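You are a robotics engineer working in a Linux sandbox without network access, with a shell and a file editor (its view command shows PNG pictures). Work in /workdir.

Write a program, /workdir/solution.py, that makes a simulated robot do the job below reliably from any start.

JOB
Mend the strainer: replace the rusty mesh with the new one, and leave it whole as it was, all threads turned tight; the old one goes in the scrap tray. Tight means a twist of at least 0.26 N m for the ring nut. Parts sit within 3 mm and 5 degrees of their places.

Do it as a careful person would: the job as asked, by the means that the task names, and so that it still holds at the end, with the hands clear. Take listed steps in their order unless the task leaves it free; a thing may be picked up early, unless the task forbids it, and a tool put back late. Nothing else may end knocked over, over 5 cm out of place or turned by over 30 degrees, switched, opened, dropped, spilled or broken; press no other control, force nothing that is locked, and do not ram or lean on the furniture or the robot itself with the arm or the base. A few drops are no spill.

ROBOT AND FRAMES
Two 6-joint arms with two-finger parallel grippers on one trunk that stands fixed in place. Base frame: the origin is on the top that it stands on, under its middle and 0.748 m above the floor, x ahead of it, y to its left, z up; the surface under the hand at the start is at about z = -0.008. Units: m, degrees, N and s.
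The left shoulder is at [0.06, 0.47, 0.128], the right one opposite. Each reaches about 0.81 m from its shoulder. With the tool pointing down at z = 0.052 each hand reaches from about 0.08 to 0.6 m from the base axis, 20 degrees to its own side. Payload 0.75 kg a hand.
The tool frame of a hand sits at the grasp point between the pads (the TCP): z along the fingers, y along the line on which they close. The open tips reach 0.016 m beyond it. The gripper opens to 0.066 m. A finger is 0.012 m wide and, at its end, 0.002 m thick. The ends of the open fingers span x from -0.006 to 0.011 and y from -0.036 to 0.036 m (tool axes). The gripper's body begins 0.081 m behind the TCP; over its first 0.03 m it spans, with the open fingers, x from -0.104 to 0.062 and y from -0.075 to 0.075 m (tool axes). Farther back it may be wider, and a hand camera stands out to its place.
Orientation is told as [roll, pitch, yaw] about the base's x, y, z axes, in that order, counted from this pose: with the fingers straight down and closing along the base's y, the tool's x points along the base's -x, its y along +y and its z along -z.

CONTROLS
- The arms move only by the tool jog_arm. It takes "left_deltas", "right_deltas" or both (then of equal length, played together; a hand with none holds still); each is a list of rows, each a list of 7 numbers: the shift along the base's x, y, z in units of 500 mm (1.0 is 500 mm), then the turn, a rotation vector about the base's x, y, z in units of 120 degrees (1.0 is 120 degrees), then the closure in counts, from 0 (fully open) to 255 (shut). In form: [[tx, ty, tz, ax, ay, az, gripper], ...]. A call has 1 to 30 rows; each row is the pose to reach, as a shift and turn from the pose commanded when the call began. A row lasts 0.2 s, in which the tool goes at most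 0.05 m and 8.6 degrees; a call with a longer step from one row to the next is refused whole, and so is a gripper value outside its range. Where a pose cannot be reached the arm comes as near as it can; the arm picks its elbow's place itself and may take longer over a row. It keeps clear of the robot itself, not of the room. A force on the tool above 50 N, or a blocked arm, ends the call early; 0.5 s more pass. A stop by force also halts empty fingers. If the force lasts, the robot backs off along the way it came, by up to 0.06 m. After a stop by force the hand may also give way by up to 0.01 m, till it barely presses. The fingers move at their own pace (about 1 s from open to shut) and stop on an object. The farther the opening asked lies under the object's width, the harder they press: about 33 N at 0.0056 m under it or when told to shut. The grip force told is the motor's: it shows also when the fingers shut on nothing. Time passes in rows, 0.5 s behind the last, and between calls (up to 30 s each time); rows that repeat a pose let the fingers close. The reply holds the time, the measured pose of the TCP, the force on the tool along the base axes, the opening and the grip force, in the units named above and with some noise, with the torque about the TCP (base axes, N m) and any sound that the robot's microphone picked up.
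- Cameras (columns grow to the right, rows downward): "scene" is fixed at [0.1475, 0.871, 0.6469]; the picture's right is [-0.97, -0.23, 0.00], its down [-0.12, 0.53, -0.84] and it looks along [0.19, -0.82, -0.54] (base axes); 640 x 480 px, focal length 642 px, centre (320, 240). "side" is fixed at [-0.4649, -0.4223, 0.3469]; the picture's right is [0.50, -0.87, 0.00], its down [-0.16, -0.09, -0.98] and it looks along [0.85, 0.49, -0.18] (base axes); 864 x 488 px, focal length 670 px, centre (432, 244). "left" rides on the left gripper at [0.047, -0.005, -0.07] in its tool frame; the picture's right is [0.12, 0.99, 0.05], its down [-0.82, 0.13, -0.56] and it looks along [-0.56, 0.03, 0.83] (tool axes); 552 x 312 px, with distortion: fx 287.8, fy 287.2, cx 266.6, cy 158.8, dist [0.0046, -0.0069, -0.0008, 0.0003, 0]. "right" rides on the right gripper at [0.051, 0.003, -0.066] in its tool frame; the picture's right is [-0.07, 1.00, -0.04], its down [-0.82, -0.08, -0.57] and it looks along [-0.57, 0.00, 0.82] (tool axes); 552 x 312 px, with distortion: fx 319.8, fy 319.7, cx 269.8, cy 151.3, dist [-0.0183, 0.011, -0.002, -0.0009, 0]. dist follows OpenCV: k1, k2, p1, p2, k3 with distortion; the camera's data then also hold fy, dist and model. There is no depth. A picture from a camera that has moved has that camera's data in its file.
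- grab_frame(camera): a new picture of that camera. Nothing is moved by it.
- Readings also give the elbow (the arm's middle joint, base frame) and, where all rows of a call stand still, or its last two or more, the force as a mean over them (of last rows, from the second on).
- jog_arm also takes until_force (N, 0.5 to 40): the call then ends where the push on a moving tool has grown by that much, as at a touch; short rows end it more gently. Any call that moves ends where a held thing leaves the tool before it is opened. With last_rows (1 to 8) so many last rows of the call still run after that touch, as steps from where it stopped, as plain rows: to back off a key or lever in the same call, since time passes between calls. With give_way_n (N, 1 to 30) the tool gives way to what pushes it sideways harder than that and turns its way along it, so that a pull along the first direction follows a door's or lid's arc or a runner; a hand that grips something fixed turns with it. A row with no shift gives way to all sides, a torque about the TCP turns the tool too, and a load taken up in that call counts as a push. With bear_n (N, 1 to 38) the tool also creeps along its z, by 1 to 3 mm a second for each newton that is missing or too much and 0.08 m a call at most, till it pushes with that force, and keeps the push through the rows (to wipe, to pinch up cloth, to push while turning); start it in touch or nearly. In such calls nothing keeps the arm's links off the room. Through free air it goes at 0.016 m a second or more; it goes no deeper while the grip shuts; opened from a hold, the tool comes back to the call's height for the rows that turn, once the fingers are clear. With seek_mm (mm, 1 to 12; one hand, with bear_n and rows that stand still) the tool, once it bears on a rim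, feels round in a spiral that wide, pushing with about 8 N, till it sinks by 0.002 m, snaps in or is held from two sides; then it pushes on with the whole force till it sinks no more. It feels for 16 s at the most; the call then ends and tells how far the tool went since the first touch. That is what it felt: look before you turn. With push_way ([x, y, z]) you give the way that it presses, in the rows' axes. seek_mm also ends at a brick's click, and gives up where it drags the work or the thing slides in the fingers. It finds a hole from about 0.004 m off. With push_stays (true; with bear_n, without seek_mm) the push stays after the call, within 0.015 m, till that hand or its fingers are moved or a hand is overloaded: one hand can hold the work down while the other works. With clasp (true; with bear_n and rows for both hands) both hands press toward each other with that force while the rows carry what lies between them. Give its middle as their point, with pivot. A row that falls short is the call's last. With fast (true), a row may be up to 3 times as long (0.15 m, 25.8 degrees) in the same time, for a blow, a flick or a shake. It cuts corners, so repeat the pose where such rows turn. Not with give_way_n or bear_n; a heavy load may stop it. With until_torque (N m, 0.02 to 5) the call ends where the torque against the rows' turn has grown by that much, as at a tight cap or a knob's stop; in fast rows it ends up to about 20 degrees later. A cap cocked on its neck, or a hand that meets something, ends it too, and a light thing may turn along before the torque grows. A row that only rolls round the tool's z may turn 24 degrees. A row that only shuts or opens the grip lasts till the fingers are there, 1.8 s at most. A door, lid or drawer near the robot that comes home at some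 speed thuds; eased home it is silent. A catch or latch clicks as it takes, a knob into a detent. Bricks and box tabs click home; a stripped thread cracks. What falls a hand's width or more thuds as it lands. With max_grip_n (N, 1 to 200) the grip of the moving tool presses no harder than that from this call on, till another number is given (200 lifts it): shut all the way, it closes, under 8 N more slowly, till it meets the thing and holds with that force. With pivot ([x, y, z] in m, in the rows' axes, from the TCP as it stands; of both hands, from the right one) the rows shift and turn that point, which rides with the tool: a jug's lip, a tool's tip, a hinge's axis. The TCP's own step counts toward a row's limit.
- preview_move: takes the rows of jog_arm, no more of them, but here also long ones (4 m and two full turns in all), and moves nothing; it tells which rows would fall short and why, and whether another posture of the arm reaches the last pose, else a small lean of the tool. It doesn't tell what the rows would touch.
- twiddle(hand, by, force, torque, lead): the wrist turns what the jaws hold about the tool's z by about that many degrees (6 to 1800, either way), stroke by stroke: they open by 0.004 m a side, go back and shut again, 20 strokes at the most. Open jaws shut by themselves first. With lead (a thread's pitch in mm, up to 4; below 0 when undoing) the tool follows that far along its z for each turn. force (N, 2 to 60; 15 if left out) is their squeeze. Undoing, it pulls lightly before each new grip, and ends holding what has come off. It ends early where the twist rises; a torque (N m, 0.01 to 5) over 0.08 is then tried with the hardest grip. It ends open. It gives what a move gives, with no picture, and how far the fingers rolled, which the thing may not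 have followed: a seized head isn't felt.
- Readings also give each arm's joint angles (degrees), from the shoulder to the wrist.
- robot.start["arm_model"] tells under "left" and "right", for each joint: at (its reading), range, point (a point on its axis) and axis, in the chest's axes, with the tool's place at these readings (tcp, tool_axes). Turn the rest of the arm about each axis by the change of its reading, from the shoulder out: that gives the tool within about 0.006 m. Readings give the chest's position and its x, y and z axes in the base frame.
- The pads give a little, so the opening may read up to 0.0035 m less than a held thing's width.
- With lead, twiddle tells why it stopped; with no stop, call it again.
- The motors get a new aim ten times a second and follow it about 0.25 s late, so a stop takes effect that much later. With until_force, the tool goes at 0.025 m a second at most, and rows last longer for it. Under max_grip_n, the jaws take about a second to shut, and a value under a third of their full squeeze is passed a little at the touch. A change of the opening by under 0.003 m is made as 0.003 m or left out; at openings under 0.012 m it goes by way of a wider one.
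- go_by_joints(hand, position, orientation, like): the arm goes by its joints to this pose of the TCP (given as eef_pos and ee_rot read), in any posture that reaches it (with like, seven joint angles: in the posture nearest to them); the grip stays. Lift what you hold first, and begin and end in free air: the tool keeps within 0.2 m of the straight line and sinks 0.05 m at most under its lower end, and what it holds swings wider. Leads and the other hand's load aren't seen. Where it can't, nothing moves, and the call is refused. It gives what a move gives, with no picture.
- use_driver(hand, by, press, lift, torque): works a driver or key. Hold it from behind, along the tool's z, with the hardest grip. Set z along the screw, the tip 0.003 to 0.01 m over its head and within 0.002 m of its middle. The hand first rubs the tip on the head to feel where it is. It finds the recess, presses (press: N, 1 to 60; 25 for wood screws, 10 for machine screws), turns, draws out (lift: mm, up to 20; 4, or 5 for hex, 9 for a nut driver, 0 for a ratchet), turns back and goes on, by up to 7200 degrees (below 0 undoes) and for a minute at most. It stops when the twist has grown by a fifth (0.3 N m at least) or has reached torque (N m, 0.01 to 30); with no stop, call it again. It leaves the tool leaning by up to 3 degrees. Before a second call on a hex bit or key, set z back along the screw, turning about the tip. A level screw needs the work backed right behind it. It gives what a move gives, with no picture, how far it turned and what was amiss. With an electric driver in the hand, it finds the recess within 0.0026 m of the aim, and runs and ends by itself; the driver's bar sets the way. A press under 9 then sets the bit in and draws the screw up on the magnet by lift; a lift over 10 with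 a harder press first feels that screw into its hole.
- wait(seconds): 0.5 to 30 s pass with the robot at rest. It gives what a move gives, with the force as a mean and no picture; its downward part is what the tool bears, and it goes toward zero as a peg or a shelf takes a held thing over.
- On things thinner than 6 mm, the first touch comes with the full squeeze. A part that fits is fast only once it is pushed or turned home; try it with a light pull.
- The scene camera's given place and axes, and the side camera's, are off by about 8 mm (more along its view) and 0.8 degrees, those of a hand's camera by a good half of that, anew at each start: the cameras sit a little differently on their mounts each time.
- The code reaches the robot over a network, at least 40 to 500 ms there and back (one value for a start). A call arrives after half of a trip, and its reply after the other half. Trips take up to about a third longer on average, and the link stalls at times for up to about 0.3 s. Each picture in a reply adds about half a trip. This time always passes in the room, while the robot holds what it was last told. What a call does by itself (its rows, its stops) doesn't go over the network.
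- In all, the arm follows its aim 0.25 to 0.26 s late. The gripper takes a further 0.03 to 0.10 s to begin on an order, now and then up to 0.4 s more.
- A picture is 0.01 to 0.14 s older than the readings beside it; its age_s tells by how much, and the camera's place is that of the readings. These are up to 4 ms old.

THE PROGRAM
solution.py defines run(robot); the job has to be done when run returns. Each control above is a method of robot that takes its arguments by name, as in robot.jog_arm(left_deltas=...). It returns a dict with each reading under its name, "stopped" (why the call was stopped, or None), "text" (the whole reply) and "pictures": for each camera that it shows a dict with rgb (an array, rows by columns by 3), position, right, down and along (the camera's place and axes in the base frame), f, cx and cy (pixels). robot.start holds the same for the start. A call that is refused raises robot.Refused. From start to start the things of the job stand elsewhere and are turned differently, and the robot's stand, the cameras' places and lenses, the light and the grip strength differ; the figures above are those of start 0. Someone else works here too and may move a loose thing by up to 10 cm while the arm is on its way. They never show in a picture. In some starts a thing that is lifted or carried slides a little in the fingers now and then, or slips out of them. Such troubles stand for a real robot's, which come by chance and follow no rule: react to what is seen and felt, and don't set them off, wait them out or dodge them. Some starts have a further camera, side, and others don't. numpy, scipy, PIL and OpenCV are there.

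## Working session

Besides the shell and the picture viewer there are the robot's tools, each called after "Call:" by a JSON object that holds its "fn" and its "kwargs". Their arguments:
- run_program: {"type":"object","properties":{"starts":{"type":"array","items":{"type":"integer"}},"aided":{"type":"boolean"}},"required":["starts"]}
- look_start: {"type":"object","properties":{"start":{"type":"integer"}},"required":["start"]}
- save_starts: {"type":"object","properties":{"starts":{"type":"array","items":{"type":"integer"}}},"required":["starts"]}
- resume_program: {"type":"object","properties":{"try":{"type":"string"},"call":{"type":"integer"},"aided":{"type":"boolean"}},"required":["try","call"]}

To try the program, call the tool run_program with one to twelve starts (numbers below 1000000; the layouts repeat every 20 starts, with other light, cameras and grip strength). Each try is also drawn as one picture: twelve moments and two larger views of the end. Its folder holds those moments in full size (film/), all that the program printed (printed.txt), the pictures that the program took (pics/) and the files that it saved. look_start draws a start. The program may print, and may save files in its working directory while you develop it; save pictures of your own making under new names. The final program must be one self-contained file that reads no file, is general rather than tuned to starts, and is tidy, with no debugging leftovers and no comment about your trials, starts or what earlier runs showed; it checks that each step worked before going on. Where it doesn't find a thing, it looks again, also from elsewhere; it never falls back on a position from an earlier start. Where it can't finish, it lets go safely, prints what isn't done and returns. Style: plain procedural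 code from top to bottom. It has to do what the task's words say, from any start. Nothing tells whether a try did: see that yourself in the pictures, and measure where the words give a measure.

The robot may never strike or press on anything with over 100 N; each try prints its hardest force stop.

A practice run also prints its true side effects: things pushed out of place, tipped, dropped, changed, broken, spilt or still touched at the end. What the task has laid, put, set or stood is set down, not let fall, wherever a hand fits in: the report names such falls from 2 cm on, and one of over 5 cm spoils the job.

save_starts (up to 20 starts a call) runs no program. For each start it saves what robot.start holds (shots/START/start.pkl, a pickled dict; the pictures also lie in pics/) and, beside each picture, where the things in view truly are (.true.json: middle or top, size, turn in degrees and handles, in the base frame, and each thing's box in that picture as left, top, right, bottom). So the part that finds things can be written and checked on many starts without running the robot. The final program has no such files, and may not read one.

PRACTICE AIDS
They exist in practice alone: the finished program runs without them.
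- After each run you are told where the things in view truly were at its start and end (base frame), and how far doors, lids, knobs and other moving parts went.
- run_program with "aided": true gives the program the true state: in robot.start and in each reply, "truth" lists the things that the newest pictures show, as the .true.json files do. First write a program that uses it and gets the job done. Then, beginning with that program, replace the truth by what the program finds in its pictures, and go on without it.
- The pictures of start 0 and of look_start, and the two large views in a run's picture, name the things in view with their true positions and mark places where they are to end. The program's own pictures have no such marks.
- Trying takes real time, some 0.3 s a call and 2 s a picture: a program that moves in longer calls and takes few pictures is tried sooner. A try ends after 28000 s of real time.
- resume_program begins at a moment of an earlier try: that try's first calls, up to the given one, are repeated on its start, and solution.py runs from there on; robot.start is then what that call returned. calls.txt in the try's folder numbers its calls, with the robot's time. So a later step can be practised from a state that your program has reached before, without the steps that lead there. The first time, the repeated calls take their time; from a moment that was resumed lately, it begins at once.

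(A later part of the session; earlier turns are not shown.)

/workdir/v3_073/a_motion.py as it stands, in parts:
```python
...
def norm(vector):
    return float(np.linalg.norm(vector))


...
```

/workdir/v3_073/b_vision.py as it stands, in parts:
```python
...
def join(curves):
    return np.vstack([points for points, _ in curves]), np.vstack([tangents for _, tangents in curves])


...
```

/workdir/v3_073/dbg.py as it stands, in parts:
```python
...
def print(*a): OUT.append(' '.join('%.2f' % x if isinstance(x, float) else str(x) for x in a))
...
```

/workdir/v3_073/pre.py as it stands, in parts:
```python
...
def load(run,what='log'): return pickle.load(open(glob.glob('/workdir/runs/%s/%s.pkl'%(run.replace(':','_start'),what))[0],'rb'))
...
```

View /tmp/m.png

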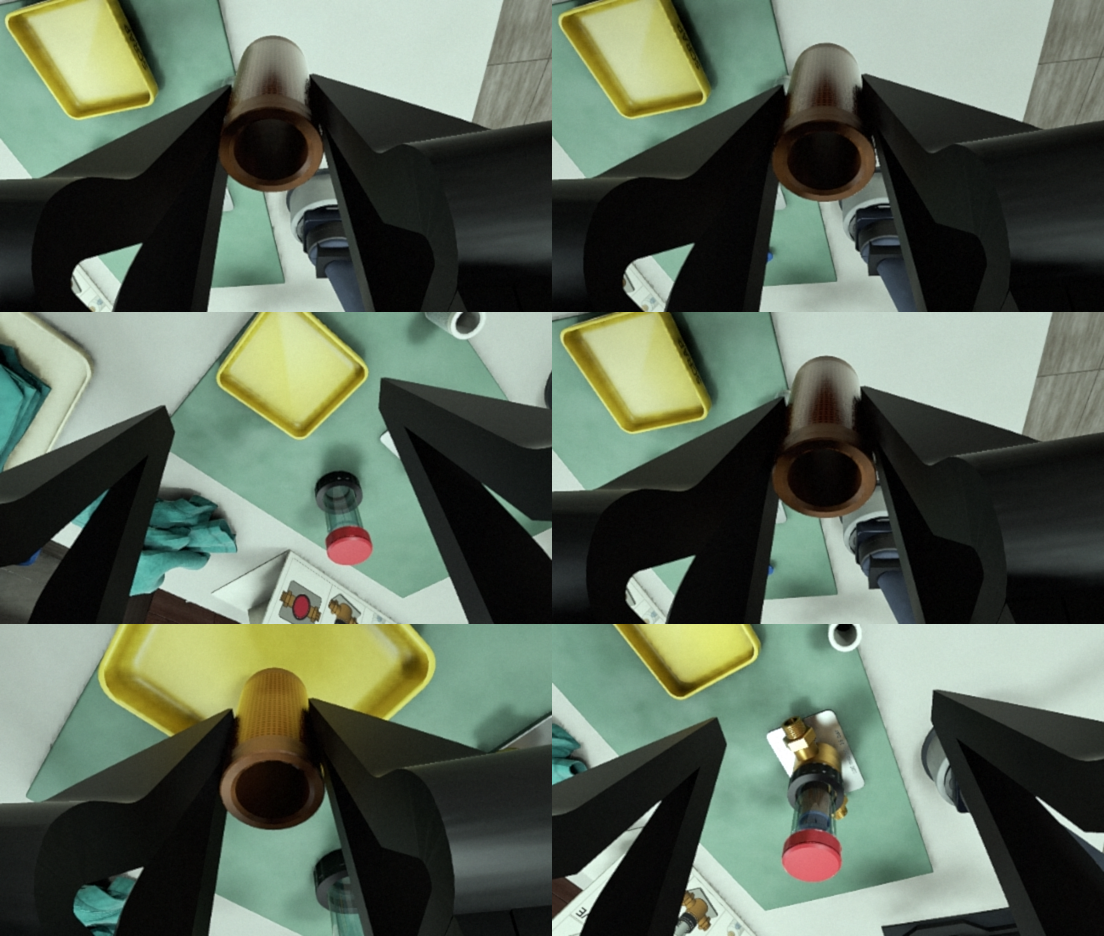

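```bash
cd /workdir && cat v3/d_room.py v3/e_find.py
```

```text
# ---------------------------------------------------------------- getting about

# The hand as boxes in the tool's axes: x from and to, half width beyond the half opening or in all, height over the TCP.
FINGER_BOXES = [(-12, 14, 12, -16), (-22, 20, 28, 5), (-30, 24, 38, 35)]
BODY_BOXES = [(25, 66, 25, 58), (-35, 35, 75, 81), (-104, 62, 40, 81), (-50, 50, 50, 150)]

# The robot's mast, which leans back, and its foot as upright cylinders (place, radius, top).
MAST = [(np.array([x, 0.0, 0.0]), 25, 1000) for x in (0, -30, -60)]
MAST_FOOT = (np.zeros(3), 52, 100)


def floor(hand):
    return S.head[hand][2] if hand in S.head else 0.0


def obstacles(hand, but=()):
    """What is known to stand about, as upright cylinders (place, radius, top)."""
    found = [MAST_FOOT]
    found += [(p, PARTS[name].radius, p[2] + PARTS[name].height) for name, p in S.loose.items() if name not in but]
    if S.tray is not None and "tray" not in but:
        found.append((S.tray, 70, S.tray[2] + 18))
    if S.head and "head" not in but:
        seer = hand if hand in S.head else next(iter(S.head))
        head, pipe = S.head[seer], about_z(S.heading[seer])[:, 0]
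        top = max(foot + z for name, foot in S.stack.items() for _, _, z in SHAPES[name]["solids"])
        found += [(head, 29, head[2] + top), *[(head + side * 48 * pipe, 20, head[2] + 42) for side in (-1, 1)]]
    return found


def clearance(p, R, gape, others):
    """The least gap between the hand and these obstacles."""
    boxes = [(x0, x1, half + gape / 2, z) for x0, x1, half, z in FINGER_BOXES] + BODY_BOXES
    points = np.vstack([np.mgrid[x0:x1:9j, -half:half:9j, -z:-z:1j].reshape(3, -1).T for x0, x1, half, z in boxes]) @ R.T + p
    return min(np.maximum(np.linalg.norm((points - spot)[:, :2], axis=1) - radius, points[:, 2] - top).min()
               for spot, radius, top in others + MAST)


def stance(hand, p, gape, tilt=0.0, but=()):
    """The tool axes that leave the hand most room at this place."""
    others = obstacles(hand, but)

    def merit(offset):
        yaw = outward(hand, p) + offset
        short = max(0, stretch(hand, p + 35 * UP, posture(yaw, tilt)) - WRIST_REACH + 10)
        return min(clearance(p, posture(yaw, tilt), gape, others), 25) - 5 * short - abs(offset) / 30

    return posture(outward(hand, p) + max(range(-105, 106, 15), key=merit), tilt)


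def tilt_for(hand, p):
    """The least tilt at which the hand reaches this place."""
    for tilt in range(0, 46, 2):
        if stretch(hand, p, as_read(hand, p, posture(outward(hand, p), tilt))) < WRIST_REACH - 12:
            return tilt
    raise Trouble("the %s hand does not reach that far" % hand)


def drawn_in(hand, p, R):
    """This place, or the nearest one toward the shoulder that the hand reaches."""
    way = about_z(outward(hand, p))[:, 0]
    while stretch(hand, p, as_read(hand, p, R)) > WRIST_REACH - 5:
        p = p - 3 * way
    return p


def held_pose(hand):
    p, R = place(hand), tool_axes(hand)
    return p + R @ S.held[hand].origin, R @ S.held[hand].axes


def hull(stack, origin, axes):
    """Points round the ends of a placed stack's solids."""
    rims = [rim(radius, foot + z, 16)[0] for name, foot in stack.items() for radius, *ends in SHAPES[name]["solids"] for z in ends]
    return np.vstack(rims) @ axes.T + origin


def safe_height(hand, a, b):
    """The height at which the hand and its load, even if that slides, pass over all that stands between two places."""
    hang, held = 16.0, S.held[hand]
    if held:
        hang = max(hang, place(hand)[2] - hull(held.stack, *held_pose(hand))[:, 2].min() + 0.2 * PARTS[held.name].height)
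    height, way = floor(hand) + PARTS["new mesh"].height + hang, (b - a)[:2]
    for spot, radius, top in obstacles(hand):
        gap = norm((spot - a)[:2] - way * np.clip((spot - a)[:2] @ way / max(way @ way, 1e-6), 0, 1)) - radius
        if gap < 135:
            height = max(height, top + hang if gap < 70 else top - 55)
    return height + 16


def travel(hand, p, R):
    """Go to a pose over the top of everything."""
    p0, R0 = place(hand), tool_axes(hand)
    swing = wrap(yaw_of(R) - outward(hand, p)) - wrap(yaw_of(R0) - outward(hand, p0)) + outward(hand, p) - outward(hand, p0)
    if norm((p - p0)[:2]) > 15 or abs(swing) > 20:
        height = safe_height(hand, p0, p)
        a, b = [drawn_in(hand, np.r_[q[:2], max(height, q[2])], Q) for q, Q in ((p0, R0), (p, R))]
        if a[2] > p0[2] + 4:
            glide(hand, a, R0, 15)
        if abs(swing) > 150:
            between = posture(yaw_of(R0) + swing / 2)
            glide(hand, drawn_in(hand, (a + b) / 2, between), between)
        glide(hand, b, R)
        if norm(b - p) < 1:
            return
    glide(hand, p, R, 15)


def withdraw(hand):
    """Move the hand out of the other's way."""
    p = shoulder(hand) * [1, 0.7, 0] + [150, 0, 240]
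    travel(hand, p, posture(outward(hand, p)))


def take_turn(hand):
    """Give this hand the work place to itself."""
    for other in S.at_work - {hand}:
        withdraw(other)
    S.at_work = {hand}


# ---------------------------------------------------------------- finding things

FAINT, DIM, SEEN, CLEAR, SURE = 0.13, 0.16, 0.2, 0.23, 0.27


def lose(hand):
    """Note that the held part has left the fingers; over the head, it has sunk onto that."""
    held, S.held[hand] = S.held[hand], None
    S.last_seen[held.name] = np.r_[place(hand)[:2], floor(hand)]
    if norm((place(hand) - S.head[hand])[:2]) < 10 and PARTS[held.name].stage == S.stage + 1:
        set_stage(S.stage + 1)


def between_pads(origin, axes):
    """A part's pose in the tool's axes once the pads have centred it."""
    return origin * [1, 0, 1], turn([0, bearing(axes[::-2, 2]), 0])


def refit(view, held):
    """How a held part sits now; it may have swung or slid in the fingers."""
    def fit_from(origin, axes, spread):
        return track(view, held.stack, origin, axes, spread, (view.tcp - origin) @ axes[:, 2])

    narrow, wide = (1, 0.7, 1, 0.7, 1.5, 0.01), (4, 1, 5, 2, 9, 0.01)
    near = fit_from(view.tcp + view.tool @ held.origin, view.tool @ held.axes, narrow)
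    origin, axes = between_pads(held.origin, held.axes)
    origin, axes = view.tcp + view.tool @ origin, view.tool @ axes
    overlap = PARTS[held.name].height + 16 - (view.tcp - origin) @ axes[:, 2]
    slid = best(judge(view, held.stack, origin - z * axes[:, 2], axes) for z in np.arange(0, max(overlap, 3), 0.5)).origin
    far = best([fit_from(origin, axes, wide), fit_from(slid, axes, narrow), fit_from(slid, axes, wide)])
    return far if far.score > near.score + 0.07 else near


def watch(hand):
    """Take a picture; if the hand holds a part, note how that now sits and leave it out of the view."""
    view, held = look(hand), S.held[hand]
    if held:
        if opening(hand) < 5:
            raise Trouble("the %s has left the fingers" % held.name)
        fit = refit(view, held)
        if norm(view.tool.T @ (fit.origin - view.tcp) - held.origin) > 4: print("SLID", held.name, view.tool.T @ (fit.origin - view.tcp) - held.origin)  # DBG
        held.origin, held.axes = view.tool.T @ (fit.origin - view.tcp), view.tool.T @ fit.axes
        shadow = np.zeros(view.hidden.shape, np.uint8)
        cv2.fillConvexPoly(shadow, cv2.convexHull(pixels_of(view, hull(held.stack, fit.origin, fit.axes)).astype(np.int32)), 1)
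        view.hidden |= cv2.dilate(shadow, np.ones((9, 9))) > 0
    return view


def windows(hand):
    """Where the camera best sees past the fingers and their load: so many open pixels round a ray in the tool's axes."""
    if not S.held[hand]:
        return [(0, np.array([-0.4, 0, 1]))]
    view, found = watch(hand), []
    room = cv2.distanceTransform(np.uint8(~view.hidden), cv2.DIST_L2, 5)
    for columns in (range(90, 270, 5), range(275, 455, 5)):
        column, row = max(itertools.product(columns, range(30, 100, 5)), key=lambda pixel: room[pixel[::-1]])
        found.append((room[row, column], rays_of(view, [column, row])[0] @ view.tool))
    return found


def gaze(hand, spot, height, yaw=None):
    """Look at a spot from at least this far above it. A loaded hand sees little, so it turns and tilts for a better view."""
    eye, ahead, options = S.mount[hand][0], outward(hand, spot), []
    swings, tilts = ((0, -40, 40, -80, 80), (0, 7, 14, 21)) if S.held[hand] else ([0], [0])
    for (room, ray), swing, tilt in itertools.product(windows(hand), swings if yaw is None else [yaw - ahead], tilts):
        p, R = spot + height * UP, posture(ahead + swing, tilt)
        for _ in range(3):
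            wanted = spot - R @ eye + R @ ray * (p + R @ eye - spot)[2] / (R @ ray)[2]
            p = drawn_in(hand, np.r_[wanted[:2] * max(1, 155 / norm(wanted[:2])), wanted[2]], R)
            p[2] = max(p[2], safe_height(hand, p, p))
        comfort = min(norm(p[:2]), 200) - stretch(hand, p) / 4 - 0.7 * abs(swing) - 2 * tilt
        options.append((3 * min(room, 60) - 2 * norm(p - wanted) + comfort, p, R))
    _, p, R = max(options, key=lambda option: option[0])
    travel(hand, drawn_in(hand, p, R), R)
    return watch(hand)


def in_work_area(hand, spot):
    return -40 < spot[0] < (S.head[hand][0] + 190 if hand in S.head else 400) and abs(spot[1]) < 380


def search(hand, near, height, detect, what):
    """Look at a place, then from higher up all round it, until a picture shows the thing."""
    spots = spots_round(near, ((0, 1), (100, 5), (190, 8)), outward(hand, near) + 180)
    for spot, above in [(near, height)] + [(spot, 235 - near[2]) for spot in spots if in_work_area(hand, spot)]:
        found = detect(gaze(hand, spot, above))
        if found is not None:
            return found
    raise Trouble("the %s is nowhere to be seen" % what)


def close_fits(view, stack, places, spread, pivot, least=SEEN):
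    """Close fits at the best of the scanned places, where the picture bears them out."""
    places = sorted(places, key=lambda entry: -entry[0])[:10]
    fits = [track(view, stack, origin, axes, spread, pivot) for _, origin, axes in places]
    return [fit for fit in fits if fit.score > least]


def has_colour(view, name, origin, axes):
    """Whether enough of a placed part has the part's colour."""
    kind = PARTS[name]
    patch, share = (kind.patch, 0.38) if axes[2, 2] > 0.9 else (LYING[kind.shape].patch, LYING[kind.shape].share)
    pixels = pixels_of(view, np.vstack([rim(radius, z, 12)[0] for radius, z in patch]) @ axes.T + origin)
    return lookup(coloured(view, kind.colour), pixels).sum() > share * max(lookup(~view.hidden, pixels).sum(), 6)


def shows_bore(view, fit):
    """Whether a placed mesh is dark where the camera should see into it."""
    way = fit.axes[:, 2]
    ends = [end for end, out in ((fit.origin, -way), (fit.origin + PARTS["new mesh"].height * way, way))
            if (view.eye - end) @ out > 0.4 * norm(view.eye - end)]
    return all(lookup(coloured(view, "dark"), pixels_of(view, end)) for end in ends)


def detect_part(view, name, near, reach, least=DIM, yaws=np.linspace(0, 360, 19, endpoint=False)):
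    """A loose part near a place: standing, or lying at one of these yaws with at least this score."""
    kind, ground = PARTS[name], np.r_[near[:2], floor(view.hand)]

    def likely(origin, axes):
        middle = origin + axes[:, 2] * kind.height / 2
        mirage = any(norm(middle - middle_of(name, fit)) < 20 and abs(axes[:, 2] @ fit.axes[:, 2]) > 0.95 for fit in S.mirages)
        in_the_open = min(norm((middle - S.head[view.hand])[:2]), norm(middle[:2])) > 53 and in_work_area(view.hand, middle)
        return in_the_open and not mirage and has_colour(view, name, origin, axes)

    def fits_near(stack, poses, spread, score):
        places = [entry for pose in poses for entry in scan(view, stack, *pose, reach) if entry[0] > FAINT and likely(*entry[1:])]
        return close_fits(view, stack, places, spread, kind.height / 2, score)

    fits = fits_near(kind.stack, [(ground, np.eye(3))], (2, 2, 3, 1, 1, 0.01), SEEN)
    for shape, slant in LYING[kind.shape].slants.items() if kind.shape in LYING else ():
        attitudes = [about_z(yaw) @ turn([0, slant, 0]) for yaw in yaws]
        poses = [(ground + 8 * UP - axes[:, 2] * kind.height / 2, axes) for axes in attitudes]
        lying = fits_near({shape: 0}, poses, (4, 2, 2, 4, 1, 0.01), least)
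        fits += [fit for fit in lying if fit.weakest > 0.04 and (name == "plug" or shows_bore(view, fit))]
    return clearest(fit for fit in fits if fit.seen > 0.7 and likely(fit.origin, fit.axes))


def middle_of(name, fit):
    return fit.origin + fit.axes[:, 2] * PARTS[name].height / 2


def stands(fit):
    return fit.axes[2, 2] > 0.9


def lying_axes(yaw, tilt, bank):
    """Tool axes for a part that lies along this yaw; the bank leans the hand to the side."""
    return turn(about_z(yaw)[:, 0] * bank) @ posture(yaw, tilt)


def lying_stance(hand, name, fit):
    """How much room and reach the hand lacks at a lying part, with the yaw, tilt and bank that suit it best."""
    middle, others, options = middle_of(name, fit), obstacles(hand, [name]), []
    ways_in = [(0, 35), (0, 25), (180, -25)] if name == "plug" else itertools.product((0, 180), (35, 20, 5))
    for (flip, tilt), bank in itertools.product(ways_in, (-15, 0, 15)):
        yaw = bearing(-fit.axes[:, 2]) + flip
        R, way = lying_axes(yaw, tilt, bank), about_z(yaw)[:, 0]
        lack = max(0, abs(wrap(yaw - outward(hand, middle))) + 1.3 * abs(tilt) - 165)
        for distance in (0, 45, 85):
            p = middle - 17 * way + 10 * UP - distance * R[:, 2]
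            reach = stretch(hand, p, R)
            lack = max(lack, 10 + distance / 4 - clearance(p, R, PARTS[name].gape, others), 185 - reach, reach + 45 - WRIST_REACH)
        options.append((tilt / 3 - abs(bank) / 5 - lack, lack, yaw, tilt, bank))
    return max(options)[1:]


def confirm(hand, name, fit):
    """Look at a find from close by; a lying mesh shows best by its dark bore."""
    middle = middle_of(name, fit)
    if stands(fit) or name == "plug":
        found = detect_part(gaze(hand, middle, PARTS[name].height + 45), name, middle, 45, FAINT)
    else:
        yaw = lying_stance(hand, name, fit)[1]
        view = gaze(hand, middle - 80 * about_z(yaw)[:, 0], 100, yaw)
        found = detect_part(view, name, middle, 45, FAINT, yaw + np.arange(-20, 21, 4))
    print("confirm", middle, fit.score, fit.weakest, stands(fit), found and (middle_of(name, found), found.score, found.weakest, stands(found)))  # DBG
    if not found:
        S.mirages.append(fit)
    return found


def find_part(hand, name):
    """Search for a loose part and make sure of it."""
    S.loose.pop(name, None)
    S.mirages = []

    def detect(view):
        ahead = spots_at(view, [270, 110], floor(hand))[0]
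        fit = detect_part(view, name, S.last_seen.get(name, view.tcp), 45) or detect_part(view, name, ahead, view.eye[2], FAINT)
        close = view.tcp[2] - floor(hand) < PARTS[name].height + 100
        return fit if not fit or close and stands(fit) else confirm(hand, name, fit)

    known = name in S.last_seen
    near = S.last_seen[name] if known else S.head[hand] + [-55, -70, 0]
    fit = search(hand, near, PARTS[name].height + 70 if known else 235, detect, name)
    S.loose[name] = S.last_seen[name] = np.r_[middle_of(name, fit)[:2], floor(hand)]
    return fit


def along_ray(view, fit, pivot):
    """A mesh shows its distance badly: more fits, begun nearer to the camera and farther from it."""
    ray = fit.origin + pivot * fit.axes[:, 2] - view.eye
    return [track(view, fit.stack, fit.origin + step * ray / norm(ray), fit.axes, (1.7, 1.7, 2, 2.5, 2.5, 0.01), pivot) for step in range(-18, 19, 3)]


def follow(view, name, fit, reach):
    """Refresh the pose of a loose part, which has to be within this reach of where it was."""
    pivot, squat = PARTS[name].height / 2, name == "plug"
    spread = (2, 2, 0.5 if squat else 2.5, 0.5, 0.5, 0.01) if stands(fit) else (2.5, 2, 2, 3, 2.5 if squat else 0.5, 0.01)
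    places = scan(view, fit.stack, fit.origin, fit.axes, 20) + [(1, fit.origin, fit.axes)]
    fits = close_fits(view, fit.stack, places, spread, pivot, SEEN if stands(fit) else FAINT)
    found = max(fits, key=lambda other: other.score - norm(other.origin - fit.origin) / 300, default=None)
    if found and not stands(fit) and not squat:
        found = best(other for other in along_ray(view, found, pivot) if other.score > DIM)
    if not found or norm((found.origin - fit.origin)[:2]) > reach:
        raise Trouble("the %s is not where it was" % name)
    return found


def note_head(view, fit):
    """Take over the head's place, for both hands if it has moved far, and, as it stands upright, the lean of the hand."""
    hand, level = view.hand, turn_onto(fit.axes[:, 2], UP)
    swing = about_z(outward(hand, view.tcp))
    S.lean[hand] = swing.T @ level @ swing @ S.lean[hand]
    S.head[hand] = view.tcp + level @ (fit.origin - view.tcp)
    S.heading[hand] = bearing(fit.axes[:, 0])
    if norm((S.head.get(OTHER[hand], S.head[hand]) - S.head[hand])[:2]) > 35:
        S.head[OTHER[hand]], S.heading[OTHER[hand]] = np.r_[S.head[hand][:2], floor(OTHER[hand])], S.heading[hand]
    view.tool, view.axes, view.eye = level @ view.tool, level @ view.axes, view.tcp + level @ (view.eye - view.tcp)


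def fit_head(view, spread):
    """The head about where it was; it may have slid and turned a little. A whole strainer scores well at any heading."""
    head, heading = S.head[view.hand], S.heading[view.hand]
    fit = track(view, S.stack, head, about_z(heading), spread, 60)
    if fit.score < SURE or S.stage == WHOLE:
        rough = best(track(view, S.stack, head, about_z(heading + angle), (8, 8, *spread[2:5], 5), 60) for angle in range(-36, 37, 12))
        turned = track(view, S.stack, rough.origin, rough.axes, spread, 60)
        if turned.score > fit.score + 0.015:
            return turned
    return fit


def sight_head(view, spread=(2.5, 2.5, 1.5, 0.3, 0.3, 2.5)):
    """Refresh the head's place, unless the hand's load hides it."""
    seen = judge(view, S.stack, S.head[view.hand], about_z(S.heading[view.hand])).seen
    if seen > 0.11:
        fit = fit_head(view, spread)
        if fit.score > min(SEEN, seen):
            note_head(view, fit)
        elif seen > 0.25:
            raise Trouble("the strainer is not where it was")


def detect_head(view):
    """The strainer anywhere in a picture: by its knob, or else by its round parts."""
    hand = view.hand
    if S.stage == WHOLE:
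        _, _, sizes, middles = cv2.connectedComponentsWithStats(coloured(view, "red").astype(np.uint8))
        spots = spots_at(view, middles, floor(hand) + 146)
        areas = sizes[:, 4] * (((spots - view.eye) @ view.axes[:, 2]) / view.picture["f"]) ** 2
        feet, pivot, spread = spots[(areas > 800) & (areas < 4000) & (sizes[:, 4] > 400)] - 146 * UP, 146, (8, 8, 8, 3, 3, 5)
    else:
        round_parts = {name: foot for name, foot in S.stack.items() if name != "head"}
        places = sorted(scan(view, round_parts, S.head[hand], np.eye(3), 160), key=lambda entry: -entry[0])
        feet, pivot, spread = [origin for _, origin, _ in places[:3]], 60, (3, 3, 4, 1.5, 1.5, 5)
    fits = [track(view, S.stack, foot, about_z(heading), spread, pivot) for foot in feet[:4] for heading in range(-180, 0, 15)]
    fits = close_fits(view, S.stack, [(fit.score, fit.origin, fit.axes) for fit in fits], (3, 3, 3, 1, 1, 2), pivot)
    fits = [fit for fit in fits if "bowl" not in S.loose or norm((fit.origin - S.loose["bowl"])[:2]) > 65]
    return best(fit for fit in fits if fit.seen > 0.6 or S.held[hand] and fit.seen > 0.3 and fit.score > CLEAR)


def find_head(hand, yaw=None):
    """Get a good look at the strainer, searching for it if need be."""
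    def detect(view):
        fit = detect_head(view)
        if fit:
            note_head(view, fit)
        return fit

    for higher, way in ((0, yaw), (0, None), (30, yaw), (60, None)):
        if hand in S.head:
            view = gaze(hand, S.head[hand] + 60 * UP, higher + (150 if S.stage == WHOLE else 115), way)
            fit = fit_head(view, (6, 6, 5, 1.3, 1.3, 5))
            if fit.score > CLEAR and fit.seen > 0.25:
                note_head(view, fit)
                sight_head(view)
                return view
        near = S.head.get(hand, next(iter(S.head.values()), np.array([210.0, 30, 0])))
        search(hand, near + 60 * UP, 180, detect, "strainer")
    raise Trouble("the strainer cannot be made out")


def square_up(hand):
    """Find how far the hand is truly rolled from its reading, by how the head shifts as the hand moves aside."""
    p, R, head = place(hand), tool_axes(hand), S.head[hand]
    aside = max((p + 75 * way * R[:, 1] for way in (-1, 1)), key=lambda q: norm(q[:2]))
    glide(hand, drawn_in(hand, aside, R), R)
    sight_head(watch(hand), (5, 5, 2, 0.1, 0.1, 2))
    step = place(hand) - p
    error = wrap(bearing(step) - bearing(step + head - S.head[hand]))
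    print("skew", hand, error, step, S.head[hand] - head)  # DBG
    if abs(error) < 9:
        S.skew[hand] -= error
        S.heading[hand] += error
        S.head[hand] = p + about_z(error) @ (head - p)


def gauge(view, name):
    """How far above its seat and how aslant a part sits on the head; None if it is not there."""
    head, kind = S.head[view.hand], PARTS[name]
    shape = max(kind.stack, key=kind.stack.get)
    fit = track(view, {shape: 0}, head + SEATS[shape] * UP, np.eye(3), (0.3, 0.3, 3, 2.5, 2.5, 0.01), 8)
    fit.origin = fit.origin - kind.stack[shape] * fit.axes[:, 2]
    print("gauge", name, fit.score, has_colour(view, name, fit.origin, fit.axes), fit.origin[2] - head[2] - SEATS[kind.shape], norm(turn_of(turn_onto(fit.axes[:, 2], UP))))  # DBG
    if fit.score < SEEN or not has_colour(view, name, fit.origin, fit.axes):
        return None
    return fit.origin[2] - head[2] - SEATS[kind.shape], norm(turn_of(turn_onto(fit.axes[:, 2], UP)))


CELL, CELLS = 5.0, 141


def cells_round(middle):
    """The cells of a level map round a place."""
    steps = (np.arange(CELLS) - CELLS // 2) * CELL
    return middle + np.stack([*np.meshgrid(steps, steps, indexing="ij"), np.zeros((CELLS, CELLS))], -1)


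def detect_tray(view):
    """The middle of the tray's floor: a yellow patch of its size with the board round it."""
    cells = cells_round(np.r_[view.tcp[:2], floor(view.hand) + 12])
    pixels = pixels_of(view, cells)
    yellow, board, seen = [lookup(mask, pixels).astype(np.float32) for mask in (coloured(view, "yellow"), coloured(view, "board"), ~view.hidden)]
    radius = np.hypot(*np.mgrid[-19:20, -19:20]) * CELL
    disc, border = radius < 58, (radius > 76) & (radius < 95)
    score = cv2.filter2D(2 * yellow - seen, -1, disc / disc.sum())
    score *= cv2.filter2D(board - 0.3 * seen - yellow, -1, border / border.sum()) > 0
    index = np.unravel_index(score.argmax(), score.shape)
    return cells[index] - 8 * UP if score[index] > 0.55 else None


def find_tray(hand):
    near = S.head[hand] + [80, -170, 0] if S.tray is None else S.tray
    S.tray = search(hand, near, 220, detect_tray, "scrap tray")


def fitter(name):
    """The hand that takes this part off the head and puts it on."""
    return S.worker if name == "bowl" else "left" if name == "plug" else "right"


def free_spot(hand, name):
    """A bare place on the board, well away from the head, where this hand can put a part for its fitter to fetch."""
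    head = S.head[hand]
    cells, free = cells_round(head), np.zeros((CELLS, CELLS), bool)
    p = np.r_[head[:2], max(head[2] + 210, safe_height(hand, head, head))]
    travel(hand, drawn_in(hand, p, DOWN), posture(outward(hand, head)))
    for angle in (0, 50, 100, 150):
        roll(hand, -np.sign(outward(hand, head)) * angle - wrist(hand))
        view = watch(hand)
        free |= lookup(cv2.medianBlur(coloured(view, "board").astype(np.uint8), 5), pixels_of(view, cells)) > 0
    roll(hand, -outward(hand, head) - wrist(hand))
    room = cv2.distanceTransform(free.astype(np.uint8), cv2.DIST_L2, 5) * CELL
    for spot, radius, _ in obstacles(hand):
        room = np.minimum(room, np.linalg.norm((cells - spot)[..., :2], axis=2) - radius)
    away, *reaches = [np.linalg.norm((cells - spot)[..., :2], axis=2) for spot in (head, shoulder(hand), shoulder(fitter(name)))]
    radius, merit = PARTS[name].radius, np.minimum(room, 70) - away / 15 - np.abs(cells - head)[..., 0] / 20
    for gap, reach in ((95, 540), (70, 560)):
        usable = (room > radius + 12) & (away > gap + radius) & (np.minimum(*reaches) > 260) & (np.maximum(*reaches) < reach)
        if usable.any():
            return cells[usable][merit[usable].argmax()]
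    raise Trouble("there is no room to put the %s down" % name)
```

```bash
cd /workdir && cat > drift.py <<'E'
import sys,glob,json,numpy as np
for d in sys.argv[1:]:
    out=[]
    for f in sorted(glob.glob('runs/%s/pics/*_[lr]*.json'%d),key=lambda f:int(f.split('/')[-1].split('_')[0])):
        j=json.load(open(f)); p=np.array(j['position'])*1000; a=np.array(j['along']); h=a[:2]/np.linalg.norm(a[:2])
        if 140<p[2]<180: out.append('%s:(%.0f,%.0f,y%.0f)'%(f.split('/')[-1].split('_')[0],*(p[:2]+49*h),np.degrees(np.arctan2(h[1],h[0]))))
    print(d,' '.join(out))
E
python3 drift.py 073_start504 073_start511; sed -n 1,312p v3/f_handle.py
```

```text
073_start504 049:(241,12,y-8) 060:(247,5,y156) 062:(243,8,y156) 071:(244,6,y156) 074:(243,9,y157) 101:(247,12,y157) 105:(246,13,y158) 128:(253,20,y159) 132:(247,19,y159) 149:(250,25,y159) 154:(249,22,y159) 173:(252,29,y158) 175:(252,27,y158) 216:(249,34,y9) 220:(249,33,y8) 226:(248,184,y-39) 310:(286,-148,y43) 331:(172,-187,y25) 334:(171,-186,y25) 336:(171,-186,y25) 344:(171,-187,y26) 345:(171,-187,y26) 358:(251,23,y-16) 474:(246,185,y-39) 475:(246,185,y-39) 543:(250,34,y8) 551:(248,29,y100) 554:(245,32,y100) 557:(245,32,y99) 577:(246,32,y100) 582:(246,36,y100) 600:(249,36,y101) 603:(247,36,y101) 620:(248,38,y101) 622:(247,39,y101) 637:(252,43,y10) 640:(253,43,y15) 642:(252,44,y15) 665:(248,49,y12) 674:(249,46,y15) 677:(251,44,y15) 682:(248,49,y15) 701:(249,47,y15) 704:(247,46,y-62) 713:(246,44,y-61) 717:(247,43,y35) 724:(249,51,y36) 728:(248,50,y37) 732:(249,50,y32) 737:(249,51,y-62) 745:(247,46,y-61) 748:(248,45,y-30) 751:(246,48,y-31) 793:(247,50,y-7)
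073_start511 056:(211,-12,y-3) 068:(211,-18,y-85) 071:(210,-20,y-82) 100:(211,-18,y-82) 103:(210,-22,y-83) 120:(210,-21,y-82) 126:(210,-24,y-82) 150:(208,-24,y-83) 152:(211,-28,y-83) 169:(210,-25,y-83) 173:(211,-30,y-82) 213:(212,-21,y-5) 217:(212,-19,y-5) 220:(212,-20,y-5) 223:(212,-20,y-5) 230:(328,-55,y23) 306:(278,-199,y46) 328:(105,-167,y76) 331:(105,-165,y77) 341:(108,-166,y76) 342:(108,-166,y76) 353:(214,-20,y-5) 471:(329,-53,y24) 472:(329,-53,y24) 580:(212,-22,y-5) 590:(207,-27,y-146) 593:(205,-29,y-146) 617:(206,-30,y-145) 619:(205,-32,y-145) 635:(206,-35,y-145) 637:(206,-35,y-145) 657:(206,-37,y-145) 659:(206,-39,y-145) 673:(213,-30,y-8) 677:(207,-30,y69) 681:(209,-26,y67) 685:(209,-26,y62) 689:(209,-26,y60) 693:(210,-26,y57) 697:(210,-26,y54) 701:(210,-25,y53) 705:(207,-33,y156) 709:(202,-34,y154) 712:(201,-31,y98) 718:(205,-31,y99) 780:(210,-33,y-9) 783:(211,-35,y-14) 786:(212,-33,y-14) 798:(213,-33,y-13)


# ---------------------------------------------------------------- handling parts

MEETING = np.array([200.0, 0.0, 265.0])


def upright(hand, spot, R):
    """The tool pose near these axes at which the held part stands on a spot; with none, the TCP is there."""
    held = S.held[hand]
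    if not held:
        return spot, R
    R = turn_onto(R @ held.axes[:, 2], UP) @ R
    return spot - R @ held.origin, R


def seize(hand, name, origin, axes, awry=False):
    """Shut the fingers on a part that has this pose. A plug held by its spigot, the wider end, is held awry."""
    kind = PARTS[name]
    p, R = place(hand), tool_axes(hand)
    excess = grip(hand, 0) - kind.width
    if abs(excess) > 4:
        grip(hand, kind.gape)
        raise Trouble("the fingers missed the %s" % name)
    origin, axes = between_pads(R.T @ (origin - p), R.T @ axes)
    awry = awry or name == "plug" and excess > 1
    S.held[hand] = types.SimpleNamespace(name=name, stack=dict(kind.carried), origin=origin, axes=axes, awry=awry)
    S.loose.pop(name, None)


def release(hand):
    """Let the held part go and rise clear of it."""
    kind = PARTS[S.held[hand].name]
    ease(hand)
    p, R, top = place(hand), tool_axes(hand), hull(S.held[hand].stack, *held_pose(hand))[:, 2].max()
    S.held[hand] = None
    grip(hand, kind.gape)
    glide(hand, drawn_in(hand, np.r_[p[:2], top + 30], R), R, 10)


def close_in(hand, name, foot, R):
    """The last step before a grip: the plug's short handle is found by touching the disc under it."""
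    if name == "plug":
        grip(hand, 20)
        if not feel(hand, foot + 18 * UP, R, 6):
            raise Trouble("the fingers did not meet the plug")


def take(hand, name, tilt=0.0):
    """Pick up a loose part."""
    kind = PARTS[name]
    fit = find_standing(hand, name)
    above = fit.origin + (kind.height + 35) * UP
    R = stance(hand, fit.origin + kind.hold * UP, kind.gape, max(tilt, tilt_for(hand, above)), but=[name])
    travel(hand, above, R)
    for height, across in ((kind.height + 25, 2), (kind.height + 12, 1.2), (kind.hold, 0.8), (kind.hold, 1.2)):
        fit.axes = np.eye(3)
        fit = follow(watch(hand), name, fit, 30 if height > kind.height + 10 else 7)
        settle(hand, fit.origin + height * UP, R, across)
        if height > kind.height + 20:
            grip(hand, kind.gape)
    close_in(hand, name, fit.origin, R)
    seize(hand, name, fit.origin, np.eye(3))
    watch(hand)
    glide(hand, place(hand) + 30 * UP, R, 10)
    watch(hand)
    if S.held[hand].awry:
        raise Trouble("the %s stood upside down" % name)


def take_lying(hand, name, fit):
    """Pick up a lying part by one end: a plug with the finger tips at its disc, a mesh with them on the ground."""
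    kind, middle = PARTS[name], middle_of(name, fit)
    lack, yaw, tilt, bank = lying_stance(hand, name, fit)
    print("lying", name, middle, yaw, tilt, bank, lack)  # DBG
    if lack > 32:
        raise Trouble("the hand does not get at the lying %s" % name)
    R = lying_axes(yaw, tilt, bank)
    travel(hand, middle - 30 * about_z(yaw)[:, 0] - 85 * R[:, 2], R)
    grip(hand, kind.gape)
    for distance, above in ((45, 0), (18, 4), (3, 7)):
        fit = follow(watch(hand), name, fit, 10 + distance / 2)
        yaw += wrap(bearing(fit.axes[:, 2]) - yaw, 180)
        R, way = lying_axes(yaw, tilt, bank), about_z(yaw)[:, 0]
        if name == "plug":
            offset = 1.5 * fit.axes[:, 2] - 17 * R[:, 2]
        else:
            offset = (tilt / 7 - 22) * way + 11 * np.cross(way, R[:, 1]) + above * UP
        p = middle_of(name, fit) + offset - distance * R[:, 2]
        settle(hand, p, R, 1.5)
    fit = follow(watch(hand), name, fit, 10)
    print("last", fit.score, *fit.stack, tool_axes(hand).T @ (middle_of(name, fit) - place(hand)))  # DBG
    grip(hand, 1.55 * kind.width)
    if name == "plug":
        creep(hand, p + 4 * R[:, 2], R)
        seize(hand, name, fit.origin, fit.axes)
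    elif feel(hand, p - 25 * UP, R, 5):
        ease(hand)
        seize(hand, name, middle_of(name, fit) + way * kind.height / 2, turn_onto(UP, -way), awry=True)
    else:
        raise Trouble("the fingers did not get down to the %s" % name)
    glide(hand, place(hand) - 60 * R[:, 2], R, 10)
    watch(hand)


def ready_place(hand):
    return MEETING + [35, 175 * SIDE[hand], 0]


def detect_offer(view, stack, origin, axes, reach):
    """The part that the other hand holds out, within this reach of a guess."""
    def merit(fit):
        return fit.score - 0.02 * norm(fit.origin - origin) / reach - 0.12 * norm(fit.axes[:, 2] - axes[:, 2])

    places = [entry for z in np.linspace(-0.5, 0.5, 5) * reach for entry in scan(view, stack, origin + z * axes[:, 2], axes, reach, axes[:, :2])]
    fits = close_fits(view, stack, places + [(1, origin, axes)], (4, 4, 6, 2.5, 2.5, 0.01), 0)
    if not fits:
        raise Trouble("the %s hand does not see what is held out" % view.hand)
    return max(fits + along_ray(view, max(fits, key=merit), 0), key=merit)


def reach_for_offer(hand, stack, origin, axes, facing, depths):
    """Bring the TCP to these depths along a part that is held out; it goes on only where two looks agree."""
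    fit = detect_offer(watch(hand), stack, origin, axes, 55)
    for _ in range(10):
        R = turn_onto(facing[:, 2], fit.axes[:, 2]) @ facing
        settle(hand, fit.origin + R @ [15 if depths[0] < -30 else 0, 0, depths[0]], R, 1.5, 1.5)
        before, fit = fit, detect_offer(watch(hand), stack, fit.origin, fit.axes, 30 if depths[0] < -20 else 8)
        print("apart", depths[0], fit.score, tool_axes(hand).T @ (fit.origin - place(hand)))  # DBG
        depths = depths[1:] if norm(fit.origin - before.origin) < 4 + abs(depths[0]) / 8 else depths
        if not depths:
            return fit
    raise Trouble("the %s hand does not get to what is held out" % hand)


def hand_over(giver, name):
    """One hand holds a part out sideways, foot first; the other grips that end and draws it out of the fingers or off its plug."""
    taker, held, shape = OTHER[giver], S.held[giver], PARTS[name].shape
    toward, foot = np.array([0.0, SIDE[giver], 0.0]), held.stack[shape]
    if held.name == name:
        stack, depths = ({"upturned plug": 0}, [-50, -30, -18, -10]) if name == "plug" else ({"mesh end": 0}, [-50, -25, -8, 7])
    else:
        stack, depths = {shape: 0, "plug": -foot}, [-50, -25, -8, 4, 13]
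    offer = posture(-90 * SIDE[giver], 35) if shape == "mesh" and held.awry else DOWN
    offer, facing = turn_onto(offer @ held.axes[:, 2], toward) @ offer, turn_onto(-UP, toward) @ DOWN
    grip(taker, WIDE)
    for hand in (giver, taker):
        travel(hand, ready_place(hand), DOWN)
    S.at_work = set(HANDS)
    try:
        glide(giver, MEETING - offer @ (held.origin + foot * held.axes[:, 2]), offer)
        glide(taker, MEETING - 85 * toward + 30 * facing[:, 0], facing)
        watch(giver)
        origin, axes = held_pose(giver)
        fit = reach_for_offer(taker, stack, origin + foot * axes[:, 2], axes, facing, depths)
        seize(taker, name, fit.origin + PARTS[name].height * fit.axes[:, 2], fit.axes @ DOWN)
        if held.name == name:
            S.held[giver] = None
            grip(giver, WIDE)
        glide(taker, place(taker) - 45 * fit.axes[:, 2], tool_axes(taker), 3)
        del held.stack[shape]
    finally:
        for hand in (taker, giver):
            glide(hand, ready_place(hand), DOWN)
    for hand in HANDS:
        watch(hand)


def find_standing(hand, name):
    """Find a loose part; one that lies is first stood up."""
    for _ in range(3):
        take_turn(hand)
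        grip(hand, WIDE)
        fit = find_part(hand, name)
        if stands(fit):
            return fit
        set_aside(OTHER[hand])
        take_turn(hand)
        take_lying(hand, name, fit)
        set_aside(hand)
    raise Trouble("the %s does not stay upright" % name)


def set_aside(hand):
    """Stand what the hand holds on the board; what it holds awry is passed to the other hand for that."""
    if S.held[hand] and S.held[hand].awry:
        hand_over(hand, S.held[hand].name)
        hand = OTHER[hand]
    if S.held[hand]:
        take_turn(hand)
        put_down(hand, free_spot(hand, S.held[hand].name))


def put_down(hand, spot):
    """Stand the held part on a spot."""
    name = S.held[hand].name
    kind = PARTS[name]
    R = stance(hand, spot + kind.hold * UP, kind.gape, but=["tray"] if name == "old mesh" else [])
    spot = spot - min(S.held[hand].stack.values()) * UP
    travel(hand, *upright(hand, spot + 35 * UP, R))
    watch(hand)
    glide(hand, *upright(hand, spot + 12 * UP, R), 10)
    if not feel(hand, *upright(hand, spot - 20 * UP, R), 6):
        raise Trouble("the %s found no footing" % name)
    S.loose[name] = S.last_seen[name] = held_pose(hand)[0]
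    release(hand)


def broadside(hand):
    """The roll of the wrist at which the head's pipes lie to either side of the picture."""
    return wrap(S.heading[hand] + 90 - outward(hand, S.head[hand]), 180)


def head_stance(hand, height):
    """Tool axes for work on the head: broadside on, where the reach allows."""
    p = S.head[hand] + height * UP
    tilt = tilt_for(hand, p)
    return posture(outward(hand, p) + (0 if tilt else broadside(hand)), tilt)


def hover(hand, height, R, across=0.7):
    """Bring the held part's foot, or else the TCP, onto the head's axis at this height."""
    for _ in range(4):
        settle(hand, *upright(hand, S.head[hand] + height * UP, R), across)
        view = watch(hand)
        sight_head(view)
        off = upright(hand, S.head[hand] + height * UP, R)[0] - place(hand)
        if norm(off[:2]) < across + 0.2 and abs(off[2]) < 2.5:
            break
    return view


def come_over(hand, height, R):
    travel(hand, *upright(hand, S.head[hand] + height * UP, R))
    sight_head(watch(hand), (5, 5, 4, 1, 1, 4))
    hover(hand, height, R, 1.5)


def lift_off(hand, name):
    """Draw the uppermost part off the head."""
    kind = PARTS[name]
    foot = S.stack[kind.shape]
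    grip(hand, WIDE)
    find_head(hand)
    R = head_stance(hand, foot + kind.hold + kind.draw)
    come_over(hand, foot + kind.height + 28, R)
    grip(hand, kind.gape)
    hover(hand, foot + kind.hold, R, 0.9)
    close_in(hand, name, S.head[hand] + foot * UP, R)
    seize(hand, name, S.head[hand] + foot * UP, np.eye(3))
    p = place(hand)
    glide(hand, p + 12 * UP, R, 3)
    for _ in range(6):
        if place(hand)[2] < p[2] + 8:
            nudge(hand, 3)
    view, rise = watch(hand), place(hand)[2] - p[2]
    fits = [track(view, {"head": 0}, S.head[hand] + z * UP, about_z(S.heading[hand]), (2, 2, 1.5, 1, 1, 3)) for z in (0, rise)]
    print("lift", name, rise, support(hand), *[x for fit in fits for x in (fit.score, fit.origin - S.head[hand])])  # DBG
    if rise < 8 or best(fits).origin[2] > S.head[hand][2] + 0.6 * rise:
        feel(hand, p - 3 * UP, R, 6)
        release(hand)
        raise Trouble("the %s does not come off" % name)
    set_stage(kind.stage - 1)
    for _ in range(3):
        rest_of_way = S.head[hand][2] + foot + kind.draw - held_pose(hand)[0][2]
        if rest_of_way > 7:
            glide(hand, drawn_in(hand, np.r_[p[:2], place(hand)[2] + rest_of_way], R), R, 6)
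            watch(hand)


def pass_gate(hand, before, behind, leeway, step, R):
    """Line the held part up at one height and lower it past another; where it catches, try a little to the side."""
    if held_pose(hand)[0][2] > S.head[hand][2] + before + 15:
        feel(hand, *upright(hand, S.head[hand] + (before + 4) * UP, R), 7, 5)
    for offset in spots_round(np.zeros(3), ((0, 1), (leeway, 5), (1.9 * leeway, 8))):
        hover(hand, before, R, 0.6)
        feel(hand, *upright(hand, S.head[hand] + offset + (behind - 1) * UP, R), 8, step)
        print("gate", S.held[hand].name, held_pose(hand)[0] - S.head[hand], behind)  # DBG
        if held_pose(hand)[0][2] < S.head[hand][2] + behind:
            return
    raise Trouble("the %s does not go in" % S.held[hand].name)


def carry_height(name):
    """The TCP's height over the board when it holds this part just clear of the head."""
    kind = PARTS[name]
    return SEATS[kind.shape] + kind.hold + kind.draw


def can_seat(hand, name):
    """Whether the hand holds this part in such a way that it can bring it upright over the head."""
    if not S.held[hand] or S.held[hand].name != name:
        return False
    p, R = upright(hand, S.head[hand] + (carry_height(name) - PARTS[name].hold) * UP, head_stance(hand, carry_height(name)))
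    return stretch(hand, p, as_read(hand, p, R)) < WRIST_REACH - 2


def seat(hand, name):
    """Lower the held part onto the head and push it home."""
    kind = PARTS[name]
    home = SEATS[kind.shape]
    find_head(hand, yaw_of(head_stance(hand, carry_height(name))))
    R = head_stance(hand, carry_height(name))
    come_over(hand, home + kind.draw, R)
    for before, behind, leeway, step in kind.gates:
        pass_gate(hand, home + before, home + behind, leeway, step, R)
    if not feel(hand, *upright(hand, S.head[hand] + (home - 8) * UP, R), 8):
        raise Trouble("the %s missed its seat" % name)
    feel(hand, place(hand) - 15 * UP, tool_axes(hand), kind.push)
    print("seat", name, held_pose(hand)[0] - S.head[hand])  # DBG
    set_stage(kind.stage)
    release(hand)
```

```bash
cd /workdir && cat v3/dbg.py; python3 - <<'E'
import glob,pickle,numpy as np,types
rows=[]
for f in sorted(glob.glob('runs/0[4-7]*/steps.pkl')):
    try: l=pickle.load(open(f,'rb'))
    except Exception as e: continue
    if isinstance(l,dict): l=list(l.values())
    st=[(x['name'],x['state']) for x in l if 'worker' in x['state']]
    if len(st)<8: continue
    w=st[0][1]['worker']; h=[s['head'][w][:2] for n,s in st]
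    rows.append((np.linalg.norm(h[-1]-h[0]),f.split('/')[1],w,np.round(h[1]-h[0]),np.round(h[-1]-h[0]),st[-1][0]))
print(len(rows),np.percentile([r[0] for r in rows],[50,75,90,95]))
for r in sorted(rows,key=lambda r:-r[0])[:15]: print(r)
E
```

```text
import pickle, copy, sys, zlib, base64, traceback
np.set_printoptions(suppress=True, precision=1, linewidth=200)
LOG, MOVES, STEPS, TRUTH, CALLS = [], [], [], {}, [0]
def _who():
    f, o = sys._getframe(2), []
    while f and f.f_code.co_name not in ('attempt', 'run'):
        if not f.f_code.co_name.startswith(('_', '<')): o.append(f.f_code.co_name)
        f = f.f_back
    return '/'.join(o[::-1])
def _state(): return copy.deepcopy({k: x for k, x in vars(S).items() if k not in ('robot', 'reply')})
def _reply(): return {k: x for k, x in S.reply.items() if k not in ('pictures', 'truth', 'arm_model')}
def _truth(r):
    for t in r.get('truth') or []: TRUTH[t['name']] = dict(t, t=r.get('t'))
def look(hand):
    r = S.robot.grab_frame(camera=hand); _truth(r)
    v = make_view(hand, r['pictures'][hand], opening(hand))
    pic = dict(v.picture); pic['rgb'] = cv2.imencode('.jpg', pic['rgb'], [cv2.IMWRITE_JPEG_QUALITY, 97, cv2.IMWRITE_JPEG_SAMPLING_FACTOR, cv2.IMWRITE_JPEG_SAMPLING_FACTOR_444])[1]
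    LOG.append(dict(hand=hand, picture=pic, width=opening(hand), truth=r.get('truth'), reply=_reply(), tag=_who(), state=_state(), fits=[], move=len(MOVES)))
    v.log = LOG[-1]
    return v
_track = track
def track(view, stack, origin, axes, spread, pivot=0.0):
    f = _track(view, stack, origin, axes, spread, pivot)
    if hasattr(view, 'log'): view.log['fits'].append(dict(by=_who().split('/')[-1], stack=dict(stack), guess=origin, origin=f.origin, axes=f.axes, score=f.score, seen=f.seen, eye=view.eye, cam=view.axes))
    return f
_play = play
def play(hand, poses):
    q0, l0, a0 = read_joints(hand), lead(hand), S.aim[hand][0]
    try: _play(hand, poses)
    finally:
        MOVES.append(dict(hand=hand, q0=q0, l0=l0, q1=read_joints(hand), l1=lead(hand), n=len(poses), t=S.reply['t'], F=S.reply[hand + '_contact_force'], T=S.reply[hand + '_ft_torque'], tw=twist(hand), by=_who(), w=opening(hand), heard=S.reply.get('heard'), stopped=S.reply['stopped'], p=place(hand), R=tool_axes(hand), head=S.head.get(hand), aim=S.aim[hand][0], foot=held_pose(hand)[0] if S.held[hand] else None))
        if S.reply['stopped'] or S.reply.get('heard'): print('   !!', S.reply['t'], hand, _who(), S.reply['stopped'], S.reply.get('heard'))
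_attempt = attempt
def attempt(step, *arguments):
    STEPS.append(dict(state=_state(), reply=_reply(), look=len(LOG), move=len(MOVES), name=step.__name__, args=arguments))
    if RESUME and len(STEPS) <= RESUME[0]: return True
    if len(STEPS) > STOP: raise SystemError('stop')
    print('#%d' % (len(STEPS) - 1), step.__name__, *arguments[:2], 't', S.reply['t'], 'L', len(LOG), 'M', len(MOVES))
    return _attempt(step, *arguments)
_begin = begin
def begin(robot):
    if RESUME: vars(S).update(pickle.loads(zlib.decompress(base64.b64decode(RESUME[1])))); S.robot = robot
    else: _begin(robot)
_run = run
_print = print
OUT = []
def print(*a): OUT.append(' '.join('%.2f' % x if isinstance(x, float) else str(x) for x in a))
def run(robot):
    try: _run(robot)
    except Exception: OUT.append('END ' + (traceback.format_exc()[-500:] if sys.exc_info()[0] is not SystemError else ""))
    finally:
        for n, x in (('log', LOG), ('moves', MOVES), ('steps', STEPS)): pickle.dump(x, open(n + '.pkl', 'wb'))
        open('out.txt', 'w').write('\n'.join(OUT) + '\n')
        _print('\n'.join(o[:300] for o in OUT if o.startswith(('Trouble', 'END', 'Not done'))), 'steps', len(STEPS), 't', S.reply['t'], 'L', len(LOG), 'M', len(MOVES))
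81 [11.46782252 15.33422468 19.08346261 20.57917093]
(np.float64(79.7109182385022), '048_start238', 'left', array([5., 9.]), array([-40., -69.]), 'clear_hands')
(np.float64(23.173542302645583), '047_start204', 'left', array([ 8., 13.]), array([12., 20.]), 'clear_hands')
(np.float64(21.649582773457364), '045_start212', 'left', array([ 9., 18.]), array([ 6., 21.]), 'clear_hands')
(np.float64(21.47655374304293), '062_start6318', 'left', array([ 3., 14.]), array([ 8., 20.]), 'clear_hands')
(np.float64(20.579170925089105), '053_start333', 'left', array([ 1., 11.]), array([-6., 20.]), 'clear_hands')
(np.float64(20.224374837753246), '062_start6100', 'left', array([ 3., 12.]), array([-1., 20.]), 'clear_hands')
(np.float64(19.366524499796835), '070_start414', 'right', array([-8., -6.]), array([-14., -13.]), 'clear_hands')
(np.float64(19.29535264483455), '062_start6308', 'right', array([  3., -11.]), array([  7., -18.]), 'clear_hands')
(np.float64(19.083462609159053), '062_start6114', 'right', array([-8., -8.]), array([-13., -14.]), 'clear_hands')
(np.float64(18.91537696923365), '047_start207', 'left', array([-6.,  3.]), array([-18.,   5.]), 'clear_hands')
(np.float64(18.206770765107994), '070_start418', 'left', array([3., 8.]), array([ 8., 16.]), 'clear_hands')
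(np.float64(17.464414094977567), '047_start208', 'right', array([ 5., -8.]), array([  7., -16.]), 'clear_hands')
(np.float64(17.315517332382996), '053_start324', 'left', array([ 6., 10.]), array([ 9., 15.]), 'clear_hands')
(np.float64(17.272684972294076), '070_start419', 'right', array([-6., -9.]), array([ -9., -15.]), 'clear_hands')
(np.float64(16.8743146394642), '053_start338', 'left', array([4., 9.]), array([ 4., 16.]), 'clear_hands')
```

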